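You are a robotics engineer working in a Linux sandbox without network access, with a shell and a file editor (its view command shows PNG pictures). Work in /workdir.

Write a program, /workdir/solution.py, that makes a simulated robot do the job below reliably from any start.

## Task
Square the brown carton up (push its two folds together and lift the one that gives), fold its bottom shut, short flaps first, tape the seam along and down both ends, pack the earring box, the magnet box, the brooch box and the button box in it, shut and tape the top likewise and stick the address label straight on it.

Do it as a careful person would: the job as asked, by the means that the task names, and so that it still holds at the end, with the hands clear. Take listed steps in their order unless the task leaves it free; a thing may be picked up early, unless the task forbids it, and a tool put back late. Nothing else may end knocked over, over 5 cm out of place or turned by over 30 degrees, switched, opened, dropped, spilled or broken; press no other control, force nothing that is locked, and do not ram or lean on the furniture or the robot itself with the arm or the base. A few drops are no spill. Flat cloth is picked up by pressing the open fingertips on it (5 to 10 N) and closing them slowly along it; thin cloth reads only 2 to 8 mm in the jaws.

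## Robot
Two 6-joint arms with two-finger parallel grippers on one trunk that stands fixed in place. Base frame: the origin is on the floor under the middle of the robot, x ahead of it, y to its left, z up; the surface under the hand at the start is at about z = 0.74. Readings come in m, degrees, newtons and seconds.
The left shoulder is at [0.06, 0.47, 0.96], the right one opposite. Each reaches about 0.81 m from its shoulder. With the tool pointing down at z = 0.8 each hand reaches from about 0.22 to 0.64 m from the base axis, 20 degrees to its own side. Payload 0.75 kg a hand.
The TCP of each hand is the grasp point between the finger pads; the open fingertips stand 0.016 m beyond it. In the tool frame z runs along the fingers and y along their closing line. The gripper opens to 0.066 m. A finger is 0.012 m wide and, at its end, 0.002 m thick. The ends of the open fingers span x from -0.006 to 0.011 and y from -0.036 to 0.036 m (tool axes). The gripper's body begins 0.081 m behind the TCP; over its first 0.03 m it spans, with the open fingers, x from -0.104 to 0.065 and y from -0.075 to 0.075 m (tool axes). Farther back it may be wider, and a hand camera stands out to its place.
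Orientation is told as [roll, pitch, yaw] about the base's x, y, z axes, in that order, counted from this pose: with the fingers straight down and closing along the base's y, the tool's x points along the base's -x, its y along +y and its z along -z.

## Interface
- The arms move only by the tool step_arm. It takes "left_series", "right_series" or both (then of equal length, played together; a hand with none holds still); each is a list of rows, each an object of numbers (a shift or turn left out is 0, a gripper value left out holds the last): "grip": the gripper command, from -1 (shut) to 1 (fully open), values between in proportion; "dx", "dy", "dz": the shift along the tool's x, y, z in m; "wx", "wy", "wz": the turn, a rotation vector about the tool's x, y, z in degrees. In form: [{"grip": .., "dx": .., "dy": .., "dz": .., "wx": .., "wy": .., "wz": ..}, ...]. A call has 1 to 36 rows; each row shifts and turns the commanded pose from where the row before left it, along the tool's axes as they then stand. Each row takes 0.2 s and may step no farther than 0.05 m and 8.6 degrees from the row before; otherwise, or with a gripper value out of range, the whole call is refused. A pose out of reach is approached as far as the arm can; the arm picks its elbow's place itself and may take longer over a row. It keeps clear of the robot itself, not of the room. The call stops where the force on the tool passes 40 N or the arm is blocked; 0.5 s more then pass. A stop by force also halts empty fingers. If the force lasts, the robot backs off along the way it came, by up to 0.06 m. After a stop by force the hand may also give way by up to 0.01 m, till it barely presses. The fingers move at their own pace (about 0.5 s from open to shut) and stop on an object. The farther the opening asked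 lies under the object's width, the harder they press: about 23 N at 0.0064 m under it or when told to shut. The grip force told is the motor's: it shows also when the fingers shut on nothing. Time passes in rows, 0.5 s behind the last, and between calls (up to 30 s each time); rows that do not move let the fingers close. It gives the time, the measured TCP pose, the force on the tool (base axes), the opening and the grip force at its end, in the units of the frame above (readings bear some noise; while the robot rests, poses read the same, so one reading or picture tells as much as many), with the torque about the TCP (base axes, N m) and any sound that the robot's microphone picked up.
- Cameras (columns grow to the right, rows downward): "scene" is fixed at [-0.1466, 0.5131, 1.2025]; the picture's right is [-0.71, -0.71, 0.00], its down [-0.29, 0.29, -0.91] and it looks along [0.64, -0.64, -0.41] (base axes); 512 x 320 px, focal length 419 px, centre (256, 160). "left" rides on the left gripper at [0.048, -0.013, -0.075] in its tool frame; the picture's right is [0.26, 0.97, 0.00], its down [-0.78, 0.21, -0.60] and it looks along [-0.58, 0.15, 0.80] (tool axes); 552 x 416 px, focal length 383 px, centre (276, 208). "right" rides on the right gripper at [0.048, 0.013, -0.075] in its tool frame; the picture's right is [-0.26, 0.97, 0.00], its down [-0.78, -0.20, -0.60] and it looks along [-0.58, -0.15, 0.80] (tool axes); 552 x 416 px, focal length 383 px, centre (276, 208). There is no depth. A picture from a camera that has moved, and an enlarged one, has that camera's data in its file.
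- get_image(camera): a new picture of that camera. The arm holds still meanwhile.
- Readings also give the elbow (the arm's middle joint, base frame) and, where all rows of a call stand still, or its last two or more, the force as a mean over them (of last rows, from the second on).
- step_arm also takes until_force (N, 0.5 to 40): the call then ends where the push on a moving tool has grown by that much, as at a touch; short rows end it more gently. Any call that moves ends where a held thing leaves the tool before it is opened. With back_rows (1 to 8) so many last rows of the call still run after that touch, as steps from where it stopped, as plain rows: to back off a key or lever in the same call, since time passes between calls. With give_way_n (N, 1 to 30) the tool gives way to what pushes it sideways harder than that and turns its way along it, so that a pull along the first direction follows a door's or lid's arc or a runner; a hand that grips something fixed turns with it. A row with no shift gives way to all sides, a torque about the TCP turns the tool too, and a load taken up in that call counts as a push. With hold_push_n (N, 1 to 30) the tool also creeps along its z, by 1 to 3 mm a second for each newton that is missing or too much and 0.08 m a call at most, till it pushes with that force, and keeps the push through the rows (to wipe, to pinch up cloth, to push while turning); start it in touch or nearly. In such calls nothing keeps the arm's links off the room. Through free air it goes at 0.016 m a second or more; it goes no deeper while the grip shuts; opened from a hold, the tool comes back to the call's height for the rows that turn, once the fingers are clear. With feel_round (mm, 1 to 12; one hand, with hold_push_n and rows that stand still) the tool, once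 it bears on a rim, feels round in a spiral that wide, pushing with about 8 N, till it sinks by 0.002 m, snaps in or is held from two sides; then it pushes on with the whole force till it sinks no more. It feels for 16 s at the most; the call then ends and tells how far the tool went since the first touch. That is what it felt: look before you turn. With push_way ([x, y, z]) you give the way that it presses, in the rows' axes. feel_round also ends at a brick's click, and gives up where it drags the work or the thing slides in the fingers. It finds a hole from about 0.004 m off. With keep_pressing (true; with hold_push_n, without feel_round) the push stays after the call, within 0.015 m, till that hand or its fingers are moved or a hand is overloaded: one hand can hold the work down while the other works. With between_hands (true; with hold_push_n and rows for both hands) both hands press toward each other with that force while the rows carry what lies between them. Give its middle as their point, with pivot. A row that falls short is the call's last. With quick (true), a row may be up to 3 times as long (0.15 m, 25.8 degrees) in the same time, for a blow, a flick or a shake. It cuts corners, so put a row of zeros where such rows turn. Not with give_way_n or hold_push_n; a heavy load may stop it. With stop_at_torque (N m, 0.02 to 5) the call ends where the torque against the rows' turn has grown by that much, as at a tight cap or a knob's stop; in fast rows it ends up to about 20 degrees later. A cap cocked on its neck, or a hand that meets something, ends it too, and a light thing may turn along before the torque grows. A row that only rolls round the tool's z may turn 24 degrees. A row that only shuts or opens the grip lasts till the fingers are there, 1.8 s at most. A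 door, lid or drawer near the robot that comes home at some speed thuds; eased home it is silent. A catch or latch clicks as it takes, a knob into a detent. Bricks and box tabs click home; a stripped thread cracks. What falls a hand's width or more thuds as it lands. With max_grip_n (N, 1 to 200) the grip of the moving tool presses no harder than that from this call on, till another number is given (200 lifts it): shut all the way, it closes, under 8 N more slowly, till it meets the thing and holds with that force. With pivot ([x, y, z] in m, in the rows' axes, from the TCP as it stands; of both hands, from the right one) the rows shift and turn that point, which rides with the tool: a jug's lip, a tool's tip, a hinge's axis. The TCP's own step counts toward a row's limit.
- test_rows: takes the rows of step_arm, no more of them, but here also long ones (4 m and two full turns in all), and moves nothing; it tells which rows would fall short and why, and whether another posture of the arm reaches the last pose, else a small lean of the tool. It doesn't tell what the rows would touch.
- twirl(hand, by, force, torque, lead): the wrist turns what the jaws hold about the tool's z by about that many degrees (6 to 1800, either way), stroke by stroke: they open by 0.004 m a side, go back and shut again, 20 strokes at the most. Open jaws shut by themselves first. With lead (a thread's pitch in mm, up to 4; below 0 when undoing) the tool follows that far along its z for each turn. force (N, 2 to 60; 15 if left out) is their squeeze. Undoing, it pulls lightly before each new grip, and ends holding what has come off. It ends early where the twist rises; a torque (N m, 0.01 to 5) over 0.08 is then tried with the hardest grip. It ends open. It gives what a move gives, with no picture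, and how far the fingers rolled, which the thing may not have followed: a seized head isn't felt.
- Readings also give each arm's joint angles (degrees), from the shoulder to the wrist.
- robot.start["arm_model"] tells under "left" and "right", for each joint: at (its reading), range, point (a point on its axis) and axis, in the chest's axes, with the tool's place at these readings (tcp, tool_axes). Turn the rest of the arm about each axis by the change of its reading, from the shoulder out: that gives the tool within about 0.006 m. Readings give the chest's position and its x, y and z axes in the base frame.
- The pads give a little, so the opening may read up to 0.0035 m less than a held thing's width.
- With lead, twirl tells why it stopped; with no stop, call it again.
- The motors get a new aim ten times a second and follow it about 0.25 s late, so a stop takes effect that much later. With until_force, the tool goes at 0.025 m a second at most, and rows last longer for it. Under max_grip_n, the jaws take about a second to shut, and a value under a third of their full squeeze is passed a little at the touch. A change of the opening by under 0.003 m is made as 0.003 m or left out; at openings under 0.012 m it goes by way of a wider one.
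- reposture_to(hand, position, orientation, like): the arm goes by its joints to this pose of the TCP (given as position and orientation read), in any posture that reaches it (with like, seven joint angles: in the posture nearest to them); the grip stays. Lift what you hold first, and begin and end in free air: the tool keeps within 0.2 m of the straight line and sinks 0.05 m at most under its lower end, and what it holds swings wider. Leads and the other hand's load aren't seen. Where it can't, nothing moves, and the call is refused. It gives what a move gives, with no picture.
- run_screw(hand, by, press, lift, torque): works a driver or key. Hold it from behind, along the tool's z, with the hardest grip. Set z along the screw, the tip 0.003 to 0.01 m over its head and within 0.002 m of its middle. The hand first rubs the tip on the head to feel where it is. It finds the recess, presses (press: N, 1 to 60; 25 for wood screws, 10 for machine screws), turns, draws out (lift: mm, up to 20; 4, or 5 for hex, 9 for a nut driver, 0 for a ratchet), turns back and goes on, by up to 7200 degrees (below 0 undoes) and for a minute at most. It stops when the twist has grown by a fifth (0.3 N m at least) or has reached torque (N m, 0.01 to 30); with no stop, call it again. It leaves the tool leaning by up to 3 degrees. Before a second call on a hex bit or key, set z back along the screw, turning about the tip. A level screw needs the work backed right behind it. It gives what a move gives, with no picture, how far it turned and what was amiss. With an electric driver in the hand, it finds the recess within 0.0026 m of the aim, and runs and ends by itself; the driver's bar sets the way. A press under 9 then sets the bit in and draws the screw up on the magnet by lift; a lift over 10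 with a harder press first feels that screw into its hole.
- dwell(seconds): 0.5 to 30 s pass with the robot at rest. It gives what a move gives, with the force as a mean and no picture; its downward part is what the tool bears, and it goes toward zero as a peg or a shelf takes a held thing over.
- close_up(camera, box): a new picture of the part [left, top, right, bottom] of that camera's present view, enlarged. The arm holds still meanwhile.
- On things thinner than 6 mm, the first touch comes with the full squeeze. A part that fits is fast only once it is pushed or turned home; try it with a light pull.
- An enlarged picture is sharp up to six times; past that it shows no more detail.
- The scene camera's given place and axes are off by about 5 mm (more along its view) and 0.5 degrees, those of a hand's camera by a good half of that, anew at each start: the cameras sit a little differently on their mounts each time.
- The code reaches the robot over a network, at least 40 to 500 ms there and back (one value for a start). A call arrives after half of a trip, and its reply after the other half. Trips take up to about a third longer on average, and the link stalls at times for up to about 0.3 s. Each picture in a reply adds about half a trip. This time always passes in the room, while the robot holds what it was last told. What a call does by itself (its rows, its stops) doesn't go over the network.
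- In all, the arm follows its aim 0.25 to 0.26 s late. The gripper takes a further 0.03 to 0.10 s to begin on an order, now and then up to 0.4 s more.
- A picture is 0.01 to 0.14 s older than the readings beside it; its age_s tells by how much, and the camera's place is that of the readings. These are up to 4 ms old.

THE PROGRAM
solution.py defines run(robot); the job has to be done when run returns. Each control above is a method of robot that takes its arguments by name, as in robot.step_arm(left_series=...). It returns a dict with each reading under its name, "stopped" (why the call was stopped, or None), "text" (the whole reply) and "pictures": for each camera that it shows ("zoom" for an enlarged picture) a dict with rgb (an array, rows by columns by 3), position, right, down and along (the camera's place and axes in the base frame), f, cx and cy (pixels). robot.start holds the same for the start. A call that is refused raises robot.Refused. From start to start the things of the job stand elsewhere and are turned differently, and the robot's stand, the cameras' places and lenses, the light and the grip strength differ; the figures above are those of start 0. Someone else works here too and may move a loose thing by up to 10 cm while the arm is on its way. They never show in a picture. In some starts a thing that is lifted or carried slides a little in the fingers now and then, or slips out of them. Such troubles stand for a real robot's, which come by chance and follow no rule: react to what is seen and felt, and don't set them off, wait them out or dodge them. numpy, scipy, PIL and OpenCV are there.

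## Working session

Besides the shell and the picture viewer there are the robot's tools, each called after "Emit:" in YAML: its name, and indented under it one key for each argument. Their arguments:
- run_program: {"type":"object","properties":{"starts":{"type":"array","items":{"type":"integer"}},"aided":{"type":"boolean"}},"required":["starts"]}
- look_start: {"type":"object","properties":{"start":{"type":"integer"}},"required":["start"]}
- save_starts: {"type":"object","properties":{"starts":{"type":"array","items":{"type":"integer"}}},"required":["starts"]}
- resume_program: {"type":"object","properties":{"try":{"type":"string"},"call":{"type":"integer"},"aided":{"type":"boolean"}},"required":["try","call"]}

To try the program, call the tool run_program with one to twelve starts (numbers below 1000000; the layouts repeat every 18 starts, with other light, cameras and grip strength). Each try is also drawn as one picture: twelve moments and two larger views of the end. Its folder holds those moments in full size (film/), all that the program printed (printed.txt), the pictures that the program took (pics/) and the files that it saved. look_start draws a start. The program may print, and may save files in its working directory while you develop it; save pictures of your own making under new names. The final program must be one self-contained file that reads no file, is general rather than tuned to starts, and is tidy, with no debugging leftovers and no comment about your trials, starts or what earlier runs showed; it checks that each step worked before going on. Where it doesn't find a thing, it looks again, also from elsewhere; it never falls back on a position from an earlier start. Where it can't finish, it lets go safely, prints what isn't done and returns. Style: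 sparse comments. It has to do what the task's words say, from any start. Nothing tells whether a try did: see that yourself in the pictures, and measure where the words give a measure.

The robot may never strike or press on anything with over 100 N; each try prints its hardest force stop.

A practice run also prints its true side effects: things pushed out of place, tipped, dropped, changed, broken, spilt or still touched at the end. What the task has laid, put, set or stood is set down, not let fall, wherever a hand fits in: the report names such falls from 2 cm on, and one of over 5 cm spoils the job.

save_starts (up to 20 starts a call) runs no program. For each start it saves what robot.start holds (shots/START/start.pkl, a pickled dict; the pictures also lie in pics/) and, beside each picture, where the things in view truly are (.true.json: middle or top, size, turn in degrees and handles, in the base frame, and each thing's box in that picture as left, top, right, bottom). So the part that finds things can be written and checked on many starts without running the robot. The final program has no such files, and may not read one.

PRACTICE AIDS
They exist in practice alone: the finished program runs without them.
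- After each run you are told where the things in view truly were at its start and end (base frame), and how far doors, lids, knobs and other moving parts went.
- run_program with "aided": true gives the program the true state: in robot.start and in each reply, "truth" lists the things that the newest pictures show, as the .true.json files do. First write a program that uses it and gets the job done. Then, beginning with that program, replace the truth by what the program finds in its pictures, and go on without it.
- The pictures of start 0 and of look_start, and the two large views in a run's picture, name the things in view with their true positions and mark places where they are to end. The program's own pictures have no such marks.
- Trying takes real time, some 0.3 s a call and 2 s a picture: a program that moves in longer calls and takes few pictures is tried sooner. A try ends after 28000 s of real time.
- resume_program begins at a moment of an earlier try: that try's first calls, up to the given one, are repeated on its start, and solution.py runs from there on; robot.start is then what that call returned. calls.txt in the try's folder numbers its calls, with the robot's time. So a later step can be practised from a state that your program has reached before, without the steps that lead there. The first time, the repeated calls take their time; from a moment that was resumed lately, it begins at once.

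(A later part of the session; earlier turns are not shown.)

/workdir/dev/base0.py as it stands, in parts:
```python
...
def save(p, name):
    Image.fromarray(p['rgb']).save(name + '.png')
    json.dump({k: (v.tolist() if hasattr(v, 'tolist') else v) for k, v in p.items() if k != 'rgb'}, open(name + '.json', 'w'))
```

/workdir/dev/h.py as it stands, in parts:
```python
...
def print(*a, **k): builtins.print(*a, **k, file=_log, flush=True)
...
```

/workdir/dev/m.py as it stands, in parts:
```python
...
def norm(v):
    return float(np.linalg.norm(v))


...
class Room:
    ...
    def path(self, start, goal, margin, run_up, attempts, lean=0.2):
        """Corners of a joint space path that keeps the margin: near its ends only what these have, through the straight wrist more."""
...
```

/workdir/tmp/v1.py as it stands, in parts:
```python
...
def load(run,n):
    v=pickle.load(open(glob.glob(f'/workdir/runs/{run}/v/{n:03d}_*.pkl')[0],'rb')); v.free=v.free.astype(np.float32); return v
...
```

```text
The carton is packed, taped and labelled.

start 79: the program ran to its end; ended at 1549 s after 792 calls; force stops 0; side effects: none; picture: runs/092_start79/film.png
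truly, at the start (base frame, m): brown carton middle [0.424, -0.137, 0.742], turned -92.0 degrees; earring box middle [0.3, 0.025, 0.753], turned -105.0 degrees; brown carton inside top [0.382, -0.136, 0.818], turned -92.0 degrees; magnet box middle [0.302, 0.204, 0.755], turned 148.0 degrees; brooch box middle [0.407, 0.068, 0.752], turned -104.0 degrees; button box middle [0.398, 0.2, 0.754], turned 75.0 degrees; address label middle [0.581, 0.086, 0.815], turned -86.0 degrees; brown carton left bottom flap middle [0.343, -0.104, 0.748], turned to 0.0 degrees (shut 90.0, open 0.0); brown carton front bottom flap middle [0.338, -0.134, 0.742], turned to 0.0 degrees (shut 90.0, open 0.0); brown carton left wall middle [0.425, -0.107, 0.748], turned to 2.0 degrees (shut 90.0, open 0.0); brown carton back bottom flap middle [0.332, -0.284, 0.751], turned to 0.0 degrees (shut 90.0, open 0.0); brown carton back wall middle [0.419, -0.287, 0.751], turned to 178.0 degrees (shut 90.0, open 0.0); brown carton right bottom flap middle [0.335, -0.314, 0.744], turned to -0.0 degrees (shut 90.0, open 0.0); label feeder middle [0.607, 0.087, 0.777], turned -86.0 degrees; brown carton left top flap middle [0.507, -0.11, 0.748], turned to 0.0 degrees (shut 90.0, open 0.0); brown carton front top flap middle [0.51, -0.14, 0.742], turned to 0.0 degrees (shut 90.0, open 0.0)
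truly, at the end (base frame, m): brown carton middle [0.468, -0.077, 0.79], turned -42.0 degrees; address label middle [0.395, -0.159, 0.84], turned -132.0 degrees; toadstool stem middle [0.296, 0.466, 0.768], turned -90.0 degrees; toadstool stem middle [0.344, 0.466, 0.768], turned -90.0 degrees; brown carton back top flap middle [0.391, -0.163, 0.838], turned to 90.3 degrees (shut 90.0, open 0.0); corner log middle [0.296, 0.51, 0.779], turned -90.0 degrees; brown carton back wall middle [0.365, -0.191, 0.79], turned to 90.1 degrees (shut 90.0, open 0.0); brown carton right top flap middle [0.467, -0.18, 0.834], turned to 90.0 degrees (shut 90.0, open 0.0); corner log middle [0.296, 0.554, 0.779], turned -90.0 degrees; red tape gun middle [0.424, -0.511, 0.769], turned 16.0 degrees; brown carton right wall middle [0.496, -0.206, 0.79], turned to 89.9 degrees (shut 90.0, open 0.0); brown carton left top flap middle [0.366, -0.088, 0.834], turned to 90.0 degrees (shut 90.0, open 0.0); brown carton front top flap middle [0.443, -0.106, 0.838], turned to 90.2 degrees (shut 90.0, open 0.0); toadstool cap middle [0.46, 0.495, 0.749], turned 90.0 degrees; brown carton left wall middle [0.337, -0.063, 0.79], turned to 89.9 degrees (shut 90.0, open 0.0); carton leaflet middle [0.674, -0.214, 0.873], turned -91.0 degrees
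truly, parts that move: brown carton left bottom flap turns from 90 (shut) to 0 (open) degrees: 0 at the start, 0 to 148 on the way, 89.7 at the end; brown carton front bottom flap turns from 90 (shut) to 0 (open) degrees: 0 at the start, -0.1 to 90.3 on the way, 90 at the end; brown carton left wall turns from 90 (shut) to 0 (open) degrees: 2 at the start, 2 to 135 on the way, 89.9 at the end; brown carton back bottom flap turns from 90 (shut) to 0 (open) degrees: 0 at the start, 0 to 90.3 on the way, 90 at the end; brown carton back wall turns from 90 (shut) to 0 (open) degrees: 178 at the start, 45 to 178 on the way, 90.1 at the end; brown carton right bottom flap turns from 90 (shut) to 0 (open) degrees: -0 at the start, -0 to 147.1 on the way, 89.7 at the end; brown carton left top flap turns from 90 (shut) to 0 (open) degrees: 0 at the start, 0 to 146.6 on the way, 90 at the end; brown carton front top flap turns from 90 (shut) to 0 (open) degrees: 0 at the start, -71.4 to 90.4 on the way, 90.2 at the end
The carton is packed, taped and labelled.

start 80: the program ran to its end; ended at 1383 s after 772 calls; force stops 0; side effects: none; picture: runs/092_start80/film.png
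truly, at the start (base frame, m): brown carton middle [0.451, -0.196, 0.742], turned -100.0 degrees; earring box middle [0.292, 0.025, 0.753], turned 2.0 degrees; brown carton inside top [0.41, -0.189, 0.818], turned -100.0 degrees; magnet box middle [0.402, 0.117, 0.755], turned 74.0 degrees; brooch box middle [0.369, 0.248, 0.752], turned -7.0 degrees; button box middle [0.452, 0.225, 0.754], turned -76.0 degrees; address label middle [0.57, 0.094, 0.815], turned -90.0 degrees; brown carton left bottom flap middle [0.375, -0.152, 0.748], turned to 0.0 degrees (shut 90.0, open 0.0); brown carton front bottom flap middle [0.366, -0.181, 0.742], turned to 0.0 degrees (shut 90.0, open 0.0); label feeder middle [0.596, 0.094, 0.777], turned -90.0 degrees; brown carton left wall middle [0.456, -0.166, 0.748], turned to 2.0 degrees (shut 90.0, open 0.0); brown carton back bottom flap middle [0.34, -0.329, 0.751], turned to 0.0 degrees (shut 90.0, open 0.0); toadstool stem middle [0.394, 0.416, 0.768], turned -90.0 degrees; toadstool cap middle [0.51, 0.375, 0.749], turned 90.0 degrees; toadstool stem middle [0.346, 0.416, 0.768], turned -90.0 degrees; brown carton back wall middle [0.425, -0.343, 0.751], turned to 178.0 degrees (shut 90.0, open 0.0)
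truly, at the end (base frame, m): brown carton middle [0.459, -0.076, 0.79], turned -42.0 degrees; address label middle [0.383, -0.155, 0.84], turned -132.0 degrees; toadstool stem middle [0.346, 0.416, 0.768], turned -90.0 degrees; corner log middle [0.346, 0.46, 0.779], turned -90.0 degrees; toadstool stem middle [0.394, 0.416, 0.768], turned -90.0 degrees; corner log middle [0.394, 0.46, 0.779], turned -90.0 degrees; brown carton back top flap middle [0.383, -0.163, 0.838], turned to 90.6 degrees (shut 90.0, open 0.0); corner log middle [0.346, 0.504, 0.779], turned -90.0 degrees; brown carton back wall middle [0.357, -0.191, 0.79], turned to 90.2 degrees (shut 90.0, open 0.0); corner log middle [0.394, 0.504, 0.779], turned -90.0 degrees; brown carton right top flap middle [0.46, -0.18, 0.832], turned to 93.6 degrees (shut 90.0, open 0.0); brown carton left top flap middle [0.357, -0.088, 0.832], turned to 93.8 degrees (shut 90.0, open 0.0); brown carton right wall middle [0.488, -0.205, 0.79], turned to 89.8 degrees (shut 90.0, open 0.0); brown carton front top flap middle [0.434, -0.105, 0.838], turned to 90.5 degrees (shut 90.0, open 0.0); toadstool cap middle [0.51, 0.375, 0.749], turned 90.0 degrees; toadstool cap middle [0.51, 0.445, 0.749], turned 90.0 degrees
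truly, parts that move: brown carton left bottom flap turns from 90 (shut) to 0 (open) degrees: 0 at the start, 0 to 145 on the way, 89.7 at the end; brown carton front bottom flap turns from 90 (shut) to 0 (open) degrees: 0 at the start, -0.1 to 90.5 on the way, 90 at the end; brown carton left wall turns from 90 (shut) to 0 (open) degrees: 2 at the start, 2 to 135 on the way, 89.8 at the end; brown carton back bottom flap turns from 90 (shut) to 0 (open) degrees: 0 at the start, 0 to 90.5 on the way, 90 at the end; brown carton back wall turns from 90 (shut) to 0 (open) degrees: 178 at the start, 45 to 178 on the way, 90.2 at the end; brown carton left top flap turns from 90 (shut) to 0 (open) degrees: 0 at the start, 0 to 155.7 on the way, 93.8 at the end; brown carton front top flap turns from 90 (shut) to 0 (open) degrees: 0 at the start, -75.2 to 90.7 on the way, 90.5 at the end; brown carton back top flap turns from 90 (shut) to 0 (open) degrees: 0 at the start, -68.3 to 90.6 on the way, 90.6 at the end
The carton is packed, taped and labelled.

start 81: the program ran to its end; ended at 1750 s after 833 calls; force stops 0; side effects: none; picture: runs/092_start81/film.png
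truly, at the start (base frame, m): brown carton middle [0.357, -0.239, 0.742], turned -67.0 degrees; earring box middle [0.388, -0.003, 0.753], turned 129.0 degrees; brown carton inside top [0.318, -0.255, 0.818], turned -67.0 degrees; magnet box middle [0.467, 0.093, 0.755], turned 174.0 degrees; brooch box middle [0.432, 0.183, 0.752], turned -158.0 degrees; button box middle [0.331, 0.109, 0.754], turned 22.0 degrees; address label middle [0.587, 0.109, 0.815], turned -109.0 degrees; brown carton back top flap middle [0.495, -0.344, 0.751], turned to 0.0 degrees (shut 90.0, open 0.0); brown carton back wall middle [0.415, -0.377, 0.751], turned to 178.0 degrees (shut 90.0, open 0.0); brown carton right top flap middle [0.503, -0.373, 0.744], turned to -0.0 degrees (shut 90.0, open 0.0); brown carton right wall middle [0.427, -0.405, 0.744], turned to 2.0 degrees (shut 90.0, open 0.0); brown carton back bottom flap middle [0.335, -0.41, 0.751], turned to 0.0 degrees (shut 90.0, open 0.0); brown carton right bottom flap middle [0.351, -0.437, 0.744], turned to -0.0 degrees (shut 90.0, open 0.0); carton leaflet middle [0.688, -0.253, 0.873], turned -80.0 degrees; brown carton front top flap middle [0.437, -0.205, 0.742], turned to 0.0 degrees (shut 90.0, open 0.0); red tape gun middle [0.453, -0.579, 0.769], turned 4.0 degrees
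truly, at the end (base frame, m): brown carton middle [0.451, -0.069, 0.79], turned -41.0 degrees; address label middle [0.38, -0.155, 0.84], turned -131.0 degrees; corner log middle [0.346, 0.46, 0.779], turned -90.0 degrees; toadstool stem middle [0.346, 0.416, 0.768], turned -90.0 degrees; corner log middle [0.394, 0.46, 0.779], turned -90.0 degrees; toadstool stem middle [0.394, 0.416, 0.768], turned -90.0 degrees; brown carton back top flap middle [0.378, -0.159, 0.838], turned to 90.3 degrees (shut 90.0, open 0.0); brown carton back wall middle [0.353, -0.188, 0.79], turned to 91.3 degrees (shut 90.0, open 0.0); brown carton right top flap middle [0.454, -0.174, 0.834], turned to 89.9 degrees (shut 90.0, open 0.0); brown carton left top flap middle [0.351, -0.083, 0.834], turned to 89.9 degrees (shut 90.0, open 0.0); brown carton right wall middle [0.483, -0.199, 0.79], turned to 88.7 degrees (shut 90.0, open 0.0); brown carton front top flap middle [0.426, -0.098, 0.838], turned to 90.2 degrees (shut 90.0, open 0.0); toadstool cap middle [0.51, 0.375, 0.749], turned 90.0 degrees; toadstool cap middle [0.51, 0.445, 0.749], turned 90.0 degrees; brown carton left wall middle [0.321, -0.059, 0.79], turned to 88.7 degrees (shut 90.0, open 0.0); red tape gun middle [0.456, -0.579, 0.769], turned 5.0 degrees
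truly, parts that move: brown carton back top flap turns from 90 (shut) to 0 (open) degrees: 0 at the start, -73 to 90.3 on the way, 90.3 at the end; brown carton back wall turns from 90 (shut) to 0 (open) degrees: 178 at the start, 45 to 178 on the way, 91.3 at the end; brown carton right top flap turns from 90 (shut) to 0 (open) degrees: -0 at the start, -0 to 145.2 on the way, 89.9 at the end; brown carton right wall turns from 90 (shut) to 0 (open) degrees: 2 at the start, 2 to 135 on the way, 88.7 at the end; brown carton back bottom flap turns from 90 (shut) to 0 (open) degrees: 0 at the start, 0 to 90.3 on the way, 90 at the end; brown carton right bottom flap turns from 90 (shut) to 0 (open) degrees: -0 at the start, -0 to 148.9 on the way, 89.7 at the end; brown carton front top flap turns from 90 (shut) to 0 (open) degrees: 0 at the start, -69.4 to 90.4 on the way, 90.2 at the end; brown carton left wall turns from 90 (shut) to 0 (open) degrees: 2 at the start, 2 to 135 on the way, 88.7 at the end
The carton is packed, taped and labelled.

start 82: the program ran to its end; ended at 1508 s after 817 calls; force stops 0; side effects: none; picture: runs/092_start82/film.png
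truly, at the start (base frame, m): brown carton middle [0.399, -0.156, 0.742], turned -89.0 degrees; earring box middle [0.544, 0.219, 0.753], turned -89.0 degrees; brown carton inside top [0.357, -0.157, 0.818], turned -89.0 degrees; magnet box middle [0.528, 0.126, 0.755], turned -165.0 degrees; brooch box middle [0.593, -0.025, 0.752], turned 81.0 degrees; button box middle [0.39, 0.041, 0.754], turned -48.0 degrees; address label middle [0.642, 0.103, 0.815], turned -71.0 degrees; brown carton back bottom flap middle [0.316, -0.308, 0.751], turned to 0.0 degrees (shut 90.0, open 0.0); brown carton back wall middle [0.403, -0.306, 0.751], turned to 178.0 degrees (shut 90.0, open 0.0); brown carton front bottom flap middle [0.313, -0.158, 0.742], turned to 0.0 degrees (shut 90.0, open 0.0); brown carton left bottom flap middle [0.316, -0.128, 0.748], turned to 0.0 degrees (shut 90.0, open 0.0); brown carton left wall middle [0.398, -0.126, 0.748], turned to 2.0 degrees (shut 90.0, open 0.0); brown carton back top flap middle [0.489, -0.304, 0.751], turned to 0.0 degrees (shut 90.0, open 0.0); brown carton front top flap middle [0.485, -0.154, 0.742], turned to 0.0 degrees (shut 90.0, open 0.0); brown carton left top flap middle [0.481, -0.124, 0.748], turned to 0.0 degrees (shut 90.0, open 0.0); toadstool stem middle [0.396, 0.416, 0.768], turned -90.0 degrees
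truly, at the end (base frame, m): brown carton middle [0.467, -0.079, 0.79], turned -42.0 degrees; brooch box middle [0.446, -0.105, 0.781], turned -42.0 degrees; address label middle [0.392, -0.16, 0.84], turned -132.0 degrees; brown carton back top flap middle [0.389, -0.164, 0.838], turned to 90.5 degrees (shut 90.0, open 0.0); brown carton back wall middle [0.364, -0.193, 0.79], turned to 90.2 degrees (shut 90.0, open 0.0); brown carton right top flap middle [0.466, -0.182, 0.832], turned to 92.9 degrees (shut 90.0, open 0.0); brown carton right wall middle [0.494, -0.208, 0.79], turned to 89.8 degrees (shut 90.0, open 0.0); brown carton left top flap middle [0.364, -0.089, 0.832], turned to 92.9 degrees (shut 90.0, open 0.0); brown carton front top flap middle [0.441, -0.107, 0.838], turned to 90.5 degrees (shut 90.0, open 0.0); red tape gun middle [0.498, -0.531, 0.769], turned 12.0 degrees; toadstool cap middle [0.56, 0.375, 0.749], turned 90.0 degrees; brown carton left wall middle [0.336, -0.064, 0.79], turned to 89.8 degrees (shut 90.0, open 0.0)
truly, parts that move: brown carton back bottom flap turns from 90 (shut) to 0 (open) degrees: 0 at the start, 0 to 90.4 on the way, 90 at the end; brown carton back wall turns from 90 (shut) to 0 (open) degrees: 178 at the start, 45 to 178 on the way, 90.2 at the end; brown carton front bottom flap turns from 90 (shut) to 0 (open) degrees: 0 at the start, -0.1 to 90.4 on the way, 90 at the end; brown carton left bottom flap turns from 90 (shut) to 0 (open) degrees: 0 at the start, 0 to 151.9 on the way, 89.7 at the end; brown carton left wall turns from 90 (shut) to 0 (open) degrees: 2 at the start, 2 to 135 on the way, 89.8 at the end; brown carton back top flap turns from 90 (shut) to 0 (open) degrees: 0 at the start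, -68.4 to 90.6 on the way, 90.5 at the end; brown carton front top flap turns from 90 (shut) to 0 (open) degrees: 0 at the start, -70 to 90.6 on the way, 90.5 at the end; brown carton left top flap turns from 90 (shut) to 0 (open) degrees: 0 at the start, 0 to 155.4 on the way, 92.9 at the end
The carton is packed, taped and labelled.

start 87: the program ran to its end; ended at 1945 s after 878 calls; force stops 1, the hardest at 40 N; side effects: none; picture: runs/092_start87/film.png
truly, at the start (base frame, m): brown carton middle [0.48, -0.061, 0.742], turned -90.0 degrees; earring box middle [0.337, 0.339, 0.753], turned 143.0 degrees; brown carton inside top [0.438, -0.061, 0.818], turned -90.0 degrees; magnet box middle [0.482, 0.235, 0.755], turned 79.0 degrees; brooch box middle [0.4, 0.157, 0.752], turned -179.0 degrees; button box middle [0.498, 0.111, 0.754], turned 36.0 degrees; address label middle [0.62, 0.194, 0.815], turned -90.0 degrees; brown carton front bottom flap middle [0.394, -0.061, 0.742], turned to 0.0 degrees (shut 90.0, open 0.0); brown carton back bottom flap middle [0.394, -0.211, 0.751], turned to 0.0 degrees (shut 90.0, open 0.0); brown carton left bottom flap middle [0.398, -0.031, 0.748], turned to 0.0 degrees (shut 90.0, open 0.0); brown carton right bottom flap middle [0.398, -0.241, 0.744], turned to -0.0 degrees (shut 90.0, open 0.0); brown carton left wall middle [0.48, -0.031, 0.748], turned to 2.0 degrees (shut 90.0, open 0.0); brown carton back wall middle [0.48, -0.211, 0.751], turned to 178.0 degrees (shut 90.0, open 0.0); brown carton right wall middle [0.48, -0.241, 0.744], turned to 2.0 degrees (shut 90.0, open 0.0); toadstool stem middle [0.396, 0.516, 0.768], turned -90.0 degrees; label feeder middle [0.646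, 0.194, 0.777], turned -90.0 degrees
truly, at the end (base frame, m): brown carton middle [0.468, -0.086, 0.79], turned -45.0 degrees; address label middle [0.39, -0.167, 0.84], turned -134.0 degrees; brown carton back top flap middle [0.389, -0.171, 0.838], turned to 90.3 degrees (shut 90.0, open 0.0); brown carton back wall middle [0.362, -0.198, 0.79], turned to 91.5 degrees (shut 90.0, open 0.0); toadstool stem middle [0.396, 0.516, 0.768], turned -90.0 degrees; brown carton right top flap middle [0.463, -0.191, 0.834], turned to 90.0 degrees (shut 90.0, open 0.0); corner log middle [0.396, 0.56, 0.779], turned -90.0 degrees; toadstool stem middle [0.444, 0.516, 0.768], turned -90.0 degrees; brown carton right wall middle [0.491, -0.218, 0.79], turned to 88.5 degrees (shut 90.0, open 0.0); corner log middle [0.444, 0.56, 0.779], turned -90.0 degrees; brown carton left top flap middle [0.367, -0.093, 0.834], turned to 90.0 degrees (shut 90.0, open 0.0); brown carton front top flap middle [0.441, -0.114, 0.838], turned to 90.2 degrees (shut 90.0, open 0.0); corner log middle [0.396, 0.604, 0.779], turned -90.0 degrees; brown carton back bottom flap middle [0.389, -0.171, 0.742], turned to 90.0 degrees (shut 90.0, open 0.0); red tape gun middle [0.509, -0.491, 0.769], turned 10.0 degrees; corner log middle [0.444, 0.604, 0.779], turned -90.0 degrees
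truly, parts that move: brown carton front bottom flap turns from 90 (shut) to 0 (open) degrees: 0 at the start, 0 to 90.4 on the way, 90 at the end; brown carton back bottom flap turns from 90 (shut) to 0 (open) degrees: 0 at the start, 0 to 90.4 on the way, 90 at the end; brown carton left bottom flap turns from 90 (shut) to 0 (open) degrees: 0 at the start, 0 to 149.6 on the way, 89.7 at the end; brown carton right bottom flap turns from 90 (shut) to 0 (open) degrees: -0 at the start, -0 to 148.9 on the way, 89.7 at the end; brown carton left wall turns from 90 (shut) to 0 (open) degrees: 2 at the start, 2 to 135 on the way, 88.5 at the end; brown carton back wall turns from 90 (shut) to 0 (open) degrees: 178 at the start, 45 to 178 on the way, 91.5 at the end; brown carton right wall turns from 90 (shut) to 0 (open) degrees: 2 at the start, 2 to 135 on the way, 88.5 at the end; brown carton left top flap turns from 90 (shut) to 0 (open) degrees: 0 at the start, 0 to 147.3 on the way, 90 at the end
Trouble in erect: a move stopped short: stopped in row 3 (left hand): the force on the tool passed its limit at 40 N (the readings are from after the stop); the commanded pose is now the measured one
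Trouble in seal: the tape does not cover the seam
The carton is packed, taped and labelled.

start 88: the program ran to its end; ended at 1579 s after 814 calls; force stops 0; side effects: none; picture: runs/092_start88/film.png
truly, at the start (base frame, m): brown carton middle [0.379, -0.086, 0.742], turned -97.0 degrees; earring box middle [0.35, 0.101, 0.753], turned 33.0 degrees; brown carton inside top [0.337, -0.081, 0.818], turned -97.0 degrees; magnet box middle [0.327, 0.217, 0.755], turned -82.0 degrees; brooch box middle [0.47, 0.165, 0.752], turned 54.0 degrees; button box middle [0.446, 0.275, 0.754], turned -67.0 degrees; address label middle [0.59, 0.217, 0.815], turned -108.0 degrees; brown carton left bottom flap middle [0.3, -0.046, 0.748], turned to 0.0 degrees (shut 90.0, open 0.0); brown carton front bottom flap middle [0.293, -0.075, 0.742], turned to 0.0 degrees (shut 90.0, open 0.0); brown carton left wall middle [0.382, -0.056, 0.748], turned to 2.0 degrees (shut 90.0, open 0.0); brown carton back bottom flap middle [0.274, -0.224, 0.751], turned to 0.0 degrees (shut 90.0, open 0.0); brown carton back wall middle [0.36, -0.235, 0.751], turned to 178.0 degrees (shut 90.0, open 0.0); label feeder middle [0.615, 0.209, 0.777], turned -108.0 degrees; brown carton left top flap middle [0.464, -0.066, 0.748], turned to 0.0 degrees (shut 90.0, open 0.0); brown carton front top flap middle [0.464, -0.097, 0.742], turned to 0.0 degrees (shut 90.0, open 0.0); brown carton back top flap middle [0.446, -0.245, 0.751], turned to 0.0 degrees (shut 90.0, open 0.0)
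truly, at the end (base frame, m): brown carton middle [0.455, -0.073, 0.79], turned -41.0 degrees; address label middle [0.382, -0.155, 0.84], turned -131.0 degrees; brown carton back top flap middle [0.38, -0.161, 0.838], turned to 90.3 degrees (shut 90.0, open 0.0); brown carton back wall middle [0.355, -0.189, 0.79], turned to 90.1 degrees (shut 90.0, open 0.0); brown carton right top flap middle [0.457, -0.176, 0.834], turned to 90.0 degrees (shut 90.0, open 0.0); red tape gun middle [0.436, -0.485, 0.769], turned 22.0 degrees; brown carton left top flap middle [0.353, -0.086, 0.834], turned to 90.0 degrees (shut 90.0, open 0.0); brown carton right wall middle [0.486, -0.201, 0.79], turned to 89.9 degrees (shut 90.0, open 0.0); brown carton front top flap middle [0.43, -0.102, 0.838], turned to 90.2 degrees (shut 90.0, open 0.0); brown carton left wall middle [0.324, -0.061, 0.79], turned to 89.9 degrees (shut 90.0, open 0.0); label feeder middle [0.615, 0.209, 0.777], turned -108.0 degrees
truly, parts that move: brown carton left bottom flap turns from 90 (shut) to 0 (open) degrees: 0 at the start, 0 to 143.2 on the way, 89.7 at the end; brown carton front bottom flap turns from 90 (shut) to 0 (open) degrees: 0 at the start, -0.1 to 90.3 on the way, 90 at the end; brown carton left wall turns from 90 (shut) to 0 (open) degrees: 2 at the start, 2 to 135 on the way, 89.9 at the end; brown carton back bottom flap turns from 90 (shut) to 0 (open) degrees: 0 at the start, 0 to 90.3 on the way, 90 at the end; brown carton back wall turns from 90 (shut) to 0 (open) degrees: 178 at the start, 45 to 178 on the way, 90.1 at the end; brown carton left top flap turns from 90 (shut) to 0 (open) degrees: 0 at the start, 0 to 146.5 on the way, 90 at the end; brown carton front top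 flap turns from 90 (shut) to 0 (open) degrees: 0 at the start, -71.5 to 90.4 on the way, 90.2 at the end; brown carton back top flap turns from 90 (shut) to 0 (open) degrees: 0 at the start, -72.2 to 90.4 on the way, 90.3 at the end
Trouble in turn_over: no way to slide the carton
Trouble in turn_over: no way to slide the carton
Trouble in turn_over: no way to slide the carton
Trouble in turn_over: no way to slide the carton
The carton is packed, taped and labelled.

start 92: the program ran to its end; ended at 1438 s after 762 calls; force stops 0; side effects: none; picture: runs/092_start92/film.png
truly, at the start (base frame, m): brown carton middle [0.43, -0.161, 0.742], turned -90.0 degrees; earring box middle [0.305, 0.08, 0.753], turned -69.0 degrees; brown carton inside top [0.388, -0.161, 0.818], turned -90.0 degrees; magnet box middle [0.344, 0.245, 0.755], turned -152.0 degrees; brooch box middle [0.425, 0.039, 0.752], turned -92.0 degrees; button box middle [0.462, 0.209, 0.754], turned 41.0 degrees; address label middle [0.57, 0.094, 0.815], turned -90.0 degrees; brown carton front bottom flap middle [0.344, -0.161, 0.742], turned to 0.0 degrees (shut 90.0, open 0.0); brown carton back bottom flap middle [0.344, -0.311, 0.751], turned to 0.0 degrees (shut 90.0, open 0.0); brown carton left bottom flap middle [0.348, -0.131, 0.748], turned to 0.0 degrees (shut 90.0, open 0.0); brown carton back wall middle [0.43, -0.311, 0.751], turned to 178.0 degrees (shut 90.0, open 0.0); brown carton left wall middle [0.43, -0.131, 0.748], turned to 2.0 degrees (shut 90.0, open 0.0); brown carton right bottom flap middle [0.348, -0.341, 0.744], turned to -0.0 degrees (shut 90.0, open 0.0); brown carton right wall middle [0.43, -0.341, 0.744], turned to 2.0 degrees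 (shut 90.0, open 0.0); brown carton front top flap middle [0.516, -0.161, 0.742], turned to 0.0 degrees (shut 90.0, open 0.0); brown carton left top flap middle [0.512, -0.131, 0.748], turned to 0.0 degrees (shut 90.0, open 0.0)
truly, at the end (base frame, m): brown carton middle [0.47, -0.073, 0.79], turned -42.0 degrees; address label middle [0.395, -0.156, 0.84], turned -132.0 degrees; toadstool stem middle [0.346, 0.416, 0.768], turned -90.0 degrees; corner log middle [0.346, 0.46, 0.779], turned -90.0 degrees; toadstool stem middle [0.394, 0.416, 0.768], turned -90.0 degrees; brown carton back top flap middle [0.394, -0.161, 0.838], turned to 90.3 degrees (shut 90.0, open 0.0); brown carton back wall middle [0.368, -0.189, 0.79], turned to 91.0 degrees (shut 90.0, open 0.0); brown carton right top flap middle [0.47, -0.178, 0.834], turned to 90.0 degrees (shut 90.0, open 0.0); brown carton right wall middle [0.498, -0.203, 0.79], turned to 89.0 degrees (shut 90.0, open 0.0); brown carton left top flap middle [0.369, -0.085, 0.834], turned to 90.0 degrees (shut 90.0, open 0.0); brown carton front top flap middle [0.444, -0.102, 0.838], turned to 90.2 degrees (shut 90.0, open 0.0); toadstool cap middle [0.51, 0.375, 0.749], turned 90.0 degrees; toadstool cap middle [0.51, 0.445, 0.749], turned 90.0 degrees; brown carton left wall middle [0.34, -0.059, 0.79], turned to 89.0 degrees (shut 90.0, open 0.0); chimney pot middle [0.5, 0.545, 0.752], turned 90.0 degrees; red tape gun middle [0.463, -0.592, 0.769], turned 11.0 degrees
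truly, parts that move: brown carton front bottom flap turns from 90 (shut) to 0 (open) degrees: 0 at the start, -0.1 to 90.3 on the way, 90 at the end; brown carton back bottom flap turns from 90 (shut) to 0 (open) degrees: 0 at the start, 0 to 90.4 on the way, 90 at the end; brown carton left bottom flap turns from 90 (shut) to 0 (open) degrees: 0 at the start, 0 to 149.5 on the way, 89.7 at the end; brown carton back wall turns from 90 (shut) to 0 (open) degrees: 178 at the start, 45 to 178 on the way, 91 at the end; brown carton left wall turns from 90 (shut) to 0 (open) degrees: 2 at the start, 2 to 135 on the way, 89 at the end; brown carton right bottom flap turns from 90 (shut) to 0 (open) degrees: -0 at the start, -0 to 147.5 on the way, 89.8 at the end; brown carton right wall turns from 90 (shut) to 0 (open) degrees: 2 at the start, 2 to 135 on the way, 89 at the end; brown carton front top flap turns from 90 (shut) to 0 (open) degrees: 0 at the start, -72.8 to 90.4 on the way, 90.2 at the end
The carton is packed, taped and labelled.

start 93: the program ran to its end; ended at 1637 s after 795 calls; force stops 0; side effects: none; picture: runs/092_start93/film.png
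truly, at the start (base frame, m): brown carton middle [0.477, -0.15, 0.742], turned -105.0 degrees; earring box middle [0.54, 0.028, 0.753], turned 124.0 degrees; brown carton inside top [0.436, -0.139, 0.818], turned -105.0 degrees; magnet box middle [0.351, 0.196, 0.755], turned 19.0 degrees; brooch box middle [0.382, 0.037, 0.752], turned 137.0 degrees; button box middle [0.485, 0.216, 0.754], turned 89.0 degrees; address label middle [0.607, 0.178, 0.815], turned -100.0 degrees; brown carton front bottom flap middle [0.394, -0.127, 0.742], turned to 0.0 degrees (shut 90.0, open 0.0); brown carton back bottom flap middle [0.354, -0.272, 0.751], turned to 0.0 degrees (shut 90.0, open 0.0); brown carton left bottom flap middle [0.405, -0.099, 0.748], turned to 0.0 degrees (shut 90.0, open 0.0); brown carton left wall middle [0.485, -0.121, 0.748], turned to 2.0 degrees (shut 90.0, open 0.0); brown carton back wall middle [0.438, -0.295, 0.751], turned to 178.0 degrees (shut 90.0, open 0.0); brown carton left top flap middle [0.564, -0.142, 0.748], turned to 0.0 degrees (shut 90.0, open 0.0); brown carton front top flap middle [0.56, -0.172, 0.742], turned to 0.0 degrees (shut 90.0, open 0.0); brown carton back top flap middle [0.521, -0.317, 0.751], turned to 0.0 degrees (shut 90.0, open 0.0); label feeder middle [0.633, 0.174, 0.777], turned -100.0 degrees
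truly, at the end (base frame, m): brown carton middle [0.468, -0.086, 0.79], turned -45.0 degrees; address label middle [0.387, -0.164, 0.84], turned -135.0 degrees; brown carton back top flap middle [0.387, -0.168, 0.838], turned to 90.3 degrees (shut 90.0, open 0.0); brown carton back wall middle [0.36, -0.195, 0.79], turned to 90.6 degrees (shut 90.0, open 0.0); brown carton right top flap middle [0.462, -0.19, 0.834], turned to 90.0 degrees (shut 90.0, open 0.0); brown carton right wall middle [0.489, -0.216, 0.79], turned to 89.4 degrees (shut 90.0, open 0.0); brown carton left top flap middle [0.366, -0.092, 0.834], turned to 90.0 degrees (shut 90.0, open 0.0); brown carton front top flap middle [0.441, -0.113, 0.838], turned to 90.3 degrees (shut 90.0, open 0.0); brown carton back bottom flap middle [0.387, -0.168, 0.742], turned to 90.0 degrees (shut 90.0, open 0.0); brown carton left wall middle [0.339, -0.065, 0.79], turned to 89.4 degrees (shut 90.0, open 0.0); red tape gun middle [0.513, -0.555, 0.769], turned 19.0 degrees; brown carton left bottom flap middle [0.366, -0.092, 0.745], turned to 89.7 degrees (shut 90.0, open 0.0); brown carton front bottom flap middle [0.441, -0.113, 0.742], turned to 90.0 degrees (shut 90.0, open 0.0)
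truly, parts that move: brown carton front bottom flap turns from 90 (shut) to 0 (open) degrees: 0 at the start, 0 to 90.6 on the way, 90 at the end; brown carton back bottom flap turns from 90 (shut) to 0 (open) degrees: 0 at the start, 0 to 90.6 on the way, 90 at the end; brown carton left bottom flap turns from 90 (shut) to 0 (open) degrees: 0 at the start, 0 to 152.6 on the way, 89.7 at the end; brown carton left wall turns from 90 (shut) to 0 (open) degrees: 2 at the start, 2 to 135 on the way, 89.4 at the end; brown carton back wall turns from 90 (shut) to 0 (open) degrees: 178 at the start, 45 to 178 on the way, 90.6 at the end; brown carton left top flap turns from 90 (shut) to 0 (open) degrees: 0 at the start, 0 to 148.8 on the way, 90 at the end; brown carton front top flap turns from 90 (shut) to 0 (open) degrees: 0 at the start, -73.7 to 90.5 on the way, 90.3 at the end; brown carton back top flap turns from 90 (shut) to 0 (open) degrees: 0 at the start, -73.2 to 90.5 on the way, 90.3 at the end
The carton is packed, taped and labelled.
```

```bash
cd /workdir; ls runs/092_start76 runs/092_start76/film; ls runs/092_start76/pics | wc -l; ls runs/092_start76/pics | tail -8; python3 -c "
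from PIL import Image; print(Image.open('runs/092_start76/film.png').size)"
```

```text
runs/092_start76:
calls.txt
film
film.png
pics
printed.txt
solution.py

runs/092_start76/film:
00_0s.png
01_80s.png
02_168s.png
03_299s.png
04_480s.png
05_617s.png
06_809s.png
07_968s.png
08_1112s.png
09_1205s.png
10_1388s.png
11_1527s.png
580
861_zoom.json
861_zoom.png
862_zoom.json
862_zoom.png
863_right.json
863_right.png
864_zoom.json
864_zoom.png
(1280, 1000)
```

View /workdir/runs/092_start88/film.png

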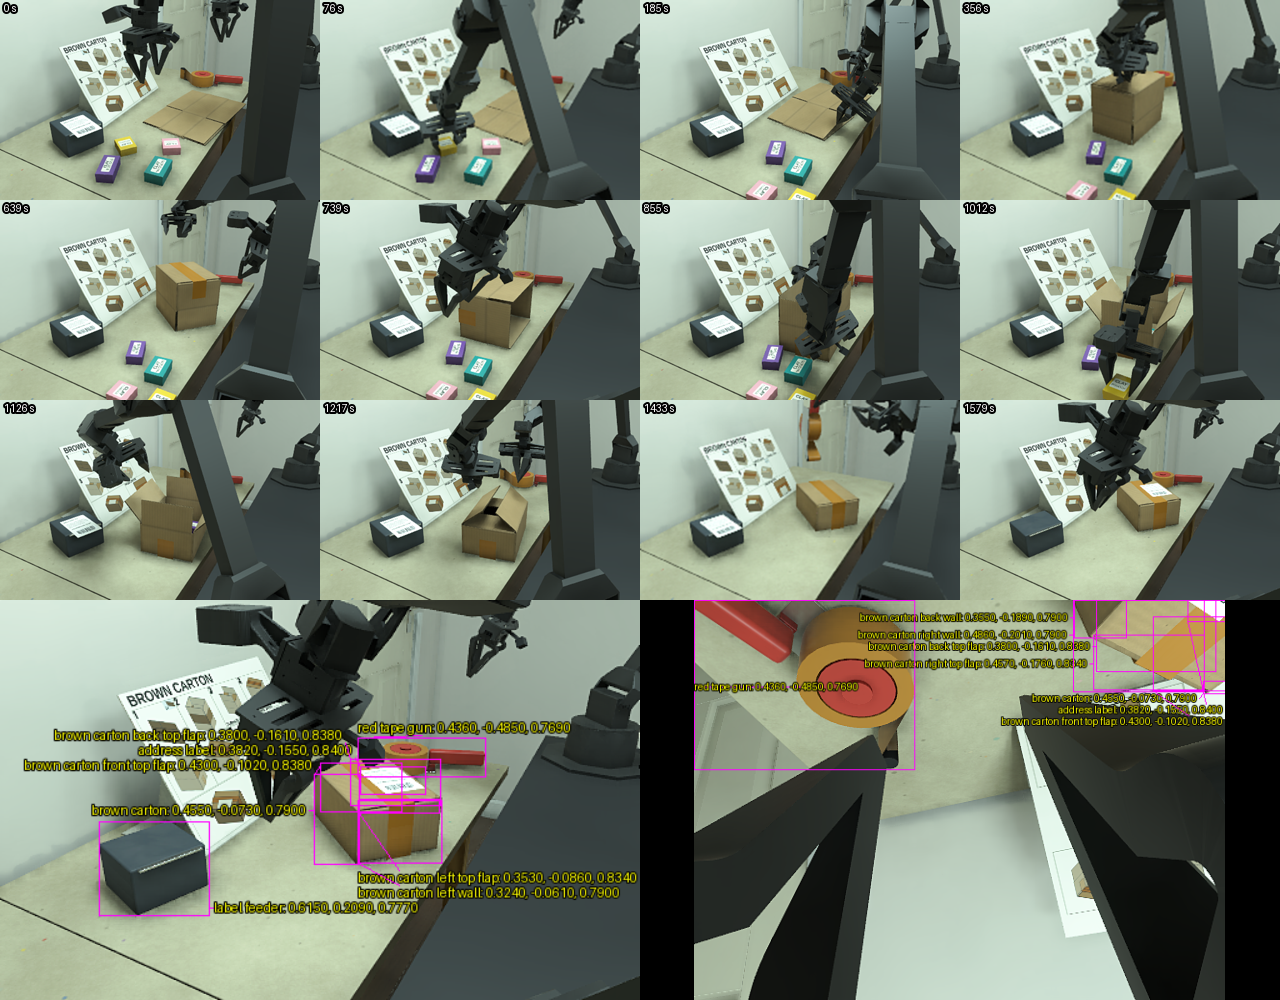

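```bash
cd /workdir && cat runs/092_start76/pics/863_right.json; echo; cat runs/092_start76/pics/862_zoom.json; echo; tail -3 runs/092_start76/calls.txt; cat > dev/check <<'EOF'
#!/usr/bin/env python3
# check RUN starts... : bottom seam | inside | far end | end
import sys, glob, json, os, numpy as np
from PIL import Image, ImageDraw
run=sys.argv[1]; W,H=330,248; rows=[]
u=np.array([np.cos(np.radians(-42)),np.sin(np.radians(-42)),0])
for s in sys.argv[2:]:
    d=f'/workdir/runs/{run}_start{s}'; P=[]
    for f in sorted(glob.glob(d+'/pics/*.json'),key=lambda f:int(os.path.basename(f).split('_')[0])):
        j=json.load(open(f)); P.append((int(os.path.basename(f).split('_')[0]),f[:-5]+'.png',np.array(j['position']),np.array(j['along']),np.array(j['right']),np.array(j['down']),j['f'],j['cx'],j['cy']))
    def tile(p,point,half):
        n,f,pos,al,r,dn,F,cx,cy=p; im=Image.open(f).convert('RGB'); q=point-pos; z=q@al; x,y=cx+F*q@r/z,cy+F*q@dn/z; h=F*half/z
        t=im.crop((int(x-h*4/3),int(y-h),int(x+h*4/3),int(y+h))).resize((W,H)); ImageDraw.Draw(t).text((3,3),f'{s}:{n}',fill='red'); return t
    def sees(p,point,m=0.1):
        n,f,pos,al,r,dn,F,cx,cy=p; q=point-pos; z=q@al
        if z<0.05: return False
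        w,h=Image.open(f).size; x,y=cx+F*q@r/z,cy+F*q@dn/z
        return m*w<x<(1-m)*w and m*h<y<(1-m)*h
    hand=[p for p in P if p[2][0]>0]
    c=np.array([0.412,-0.135,0]); tiles=[]
    far=lambda z:[p for p in hand if (p[2]-c-0.109*u-[0,0,z])@u>0.5*np.linalg.norm(p[2]-c-0.109*u-[0,0,z]) and sees(p,c+0.109*u+[0,0,z])]
    ins=[p for p in hand if np.hypot(p[2][0]-0.385,p[2][1]-0.04)<0.13 and 0.88<p[2][2]<1.2 and sees(p,np.array([0.385,0.04,0.78]),0.15)]
    N=P[-1][0]; lab=lambda L,lo,hi:[p for p in L if lo*N<p[0]<hi*N]
    fb=[p for p in lab(far(0.885),0.2,0.62)]; ft=lab(far(0.8),0.7,1)
    end=fb[-1][0] if fb else 0.5*N
    sc=[p for p in P if p[2][0]<0 and p[0]<=end+8 and sees(p,c+[0,0,0.9])]
    blank=Image.new('RGB',(W,H))
    tiles.append(tile(sc[-1],c+[0,0,0.885],0.09) if sc else blank)
    tiles.append(tile(fb[-1],c+0.109*u+[0,0,0.885],0.07) if fb else blank)
    ins=lab(ins,0.45,0.85); k=[p for p in ins if p[2][1]>0.0]
    tiles.append(tile(k[-1],np.array([0.385,0.04,0.78]),0.09) if k else blank)
    tiles.append(tile(ft[-1],c+0.109*u+[0,0,0.8],0.07) if ft else blank)
    lb=[p for p in hand if p[0]>0.93*N and sees(p,np.array([0.39,-0.16,0.84]),0.2)]
    tiles.append(tile(lb[-1],np.array([0.4,-0.145,0.84]),0.1) if lb else blank)
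    e=Image.open(sorted(glob.glob(d+'/film/*.png'))[-1]).convert('RGB'); w,h=e.size
    tiles.append(e.crop((int(w*.36),int(h*.25),int(w*.8),int(h*.78))).resize((W,H)))
    rows.append(np.hstack([np.array(t) for t in tiles]))
Image.fromarray(np.vstack(rows)).save('/workdir/tmp/m.png')
EOF
chmod +x dev/check; dev/check 092 76 77 78 79 80 81
```

```text
{"position": [0.2986, -0.2071, 0.9558], "right": [-0.5624, 0.8231, 0.0791], "down": [0.5176, 0.2758, 0.8099], "along": [0.6448, 0.4965, -0.5811], "f": 383.2, "cx": 276.0, "cy": 208.0, "age_s": 0.044}
{"position": [0.5009, 0.0373, 1.053], "right": [-0.3459, -0.7114, 0.6118], "down": [-0.8207, 0.5454, 0.1702], "along": [-0.4547, -0.4433, -0.7725], "f": 601.6, "cx": 163.0, "cy": 296.7, "age_s": 0.027}
824 1521.5 s step_arm
825 1524.2 s step_arm
826 1526.8 s step_arm
```

View /workdir/tmp/m.png

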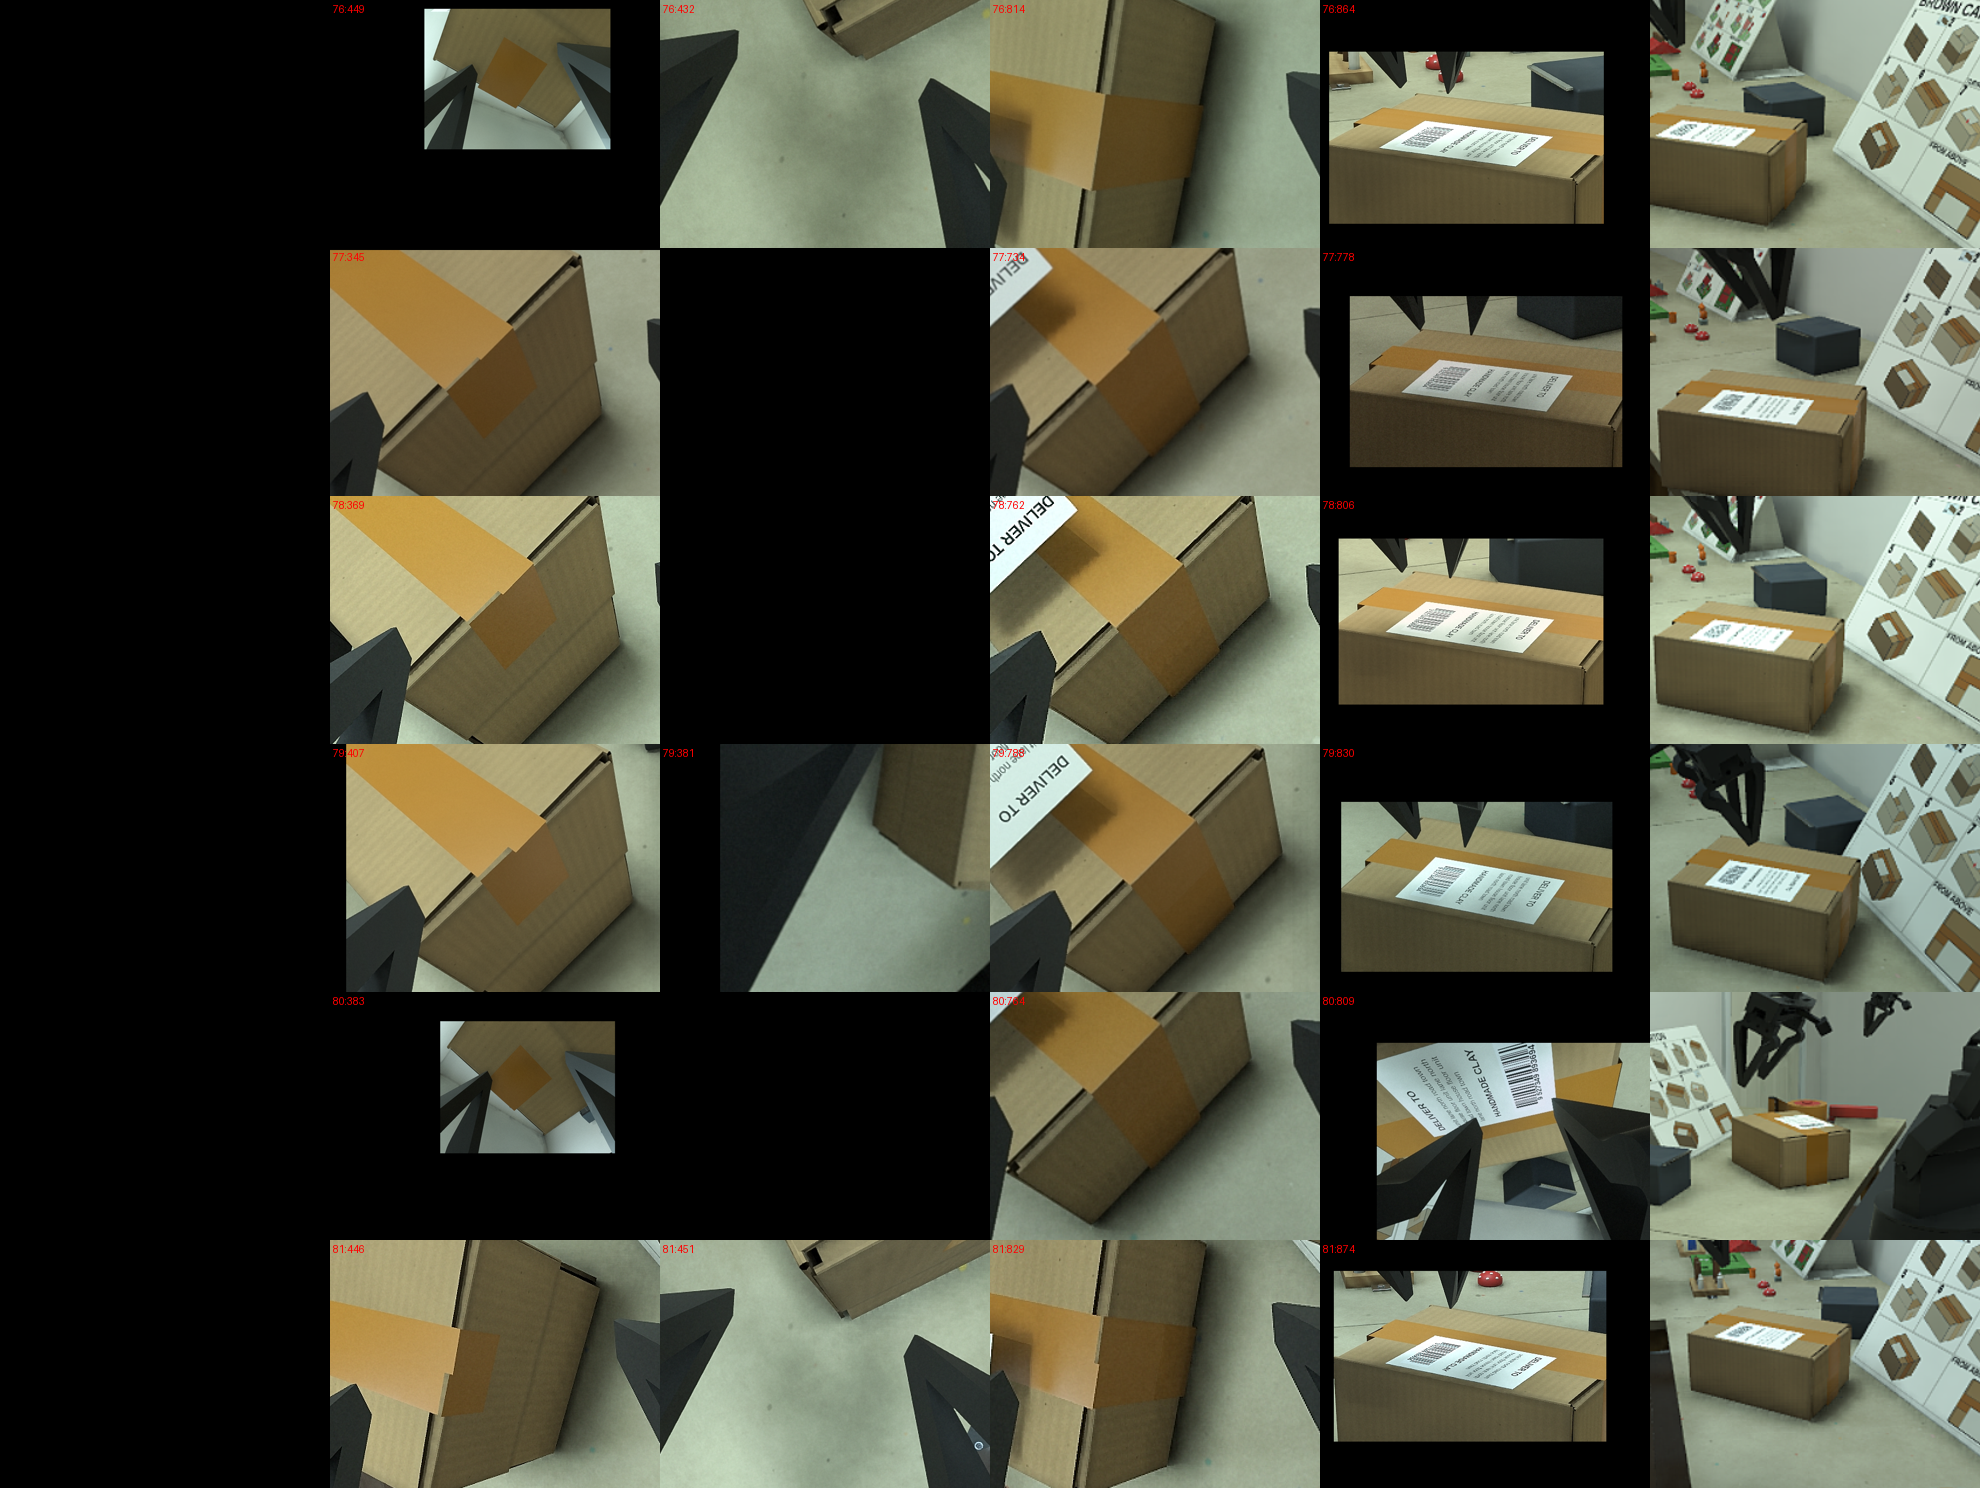

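```bash
cd /workdir && python3 - <<'EOF'
s=open('dev/check').read()
s=s.replace("hand=[p for p in P if p[2][0]>0]","eye=np.array(json.load(open(sorted(glob.glob(d+'/pics/*_scene.json'))[0]))['position']); isscene=lambda p:np.linalg.norm(p[2]-eye)<0.001; hand=[p for p in P if not isscene(p)]")
s=s.replace("sc=[p for p in P if p[2][0]<0 and p[0]<=end+8 and sees(p,c+[0,0,0.9])]","sc=[p for p in P if p[0]<=end+4 and sees(p,c-0.109*u+[0,0,0.9],0.05) and sees(p,c+0.1*u+[0,0,0.915],0.02) and (p[2]-c)@u<-0.13 and p[2][2]>0.95]")
s=s.replace("ins=[p for p in hand if np.hypot(p[2][0]-0.385,p[2][1]-0.04)<0.13 and 0.88<p[2][2]<1.2 and sees(p,np.array([0.385,0.04,0.78]),0.15)]","ins=[p for p in hand if np.hypot(p[2][0]-0.385,p[2][1]-0.04)<0.2 and 0.88<p[2][2]<1.3 and sees(p,np.array([0.385,0.04,0.78]),0.05)]")
s=s.replace("k=[p for p in ins if p[2][1]>0.0]","""k=ins
    def rich(p):
        a=np.array(tile(p,np.array([0.385,0.04,0.78]),0.07).convert('HSV')).reshape(-1,3).astype(int); a=a[(a[:,1]>70)&(a[:,2]>40)]
        return min(((a[:,0]>100)&(a[:,0]<140)).sum(),300)+min(((a[:,0]>165)&(a[:,0]<205)).sum(),1500)+min((a[:,0]>225).sum(),300)+min(((a[:,0]>36)&(a[:,0]<50)&(a[:,1]>150)).sum(),1500)+p[0]*5
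    k=sorted(k,key=rich)""")
open('dev/check','w').write(s)
EOF
dev/check 092 76 77 78 79 80 81
```

```text
(no output)
```

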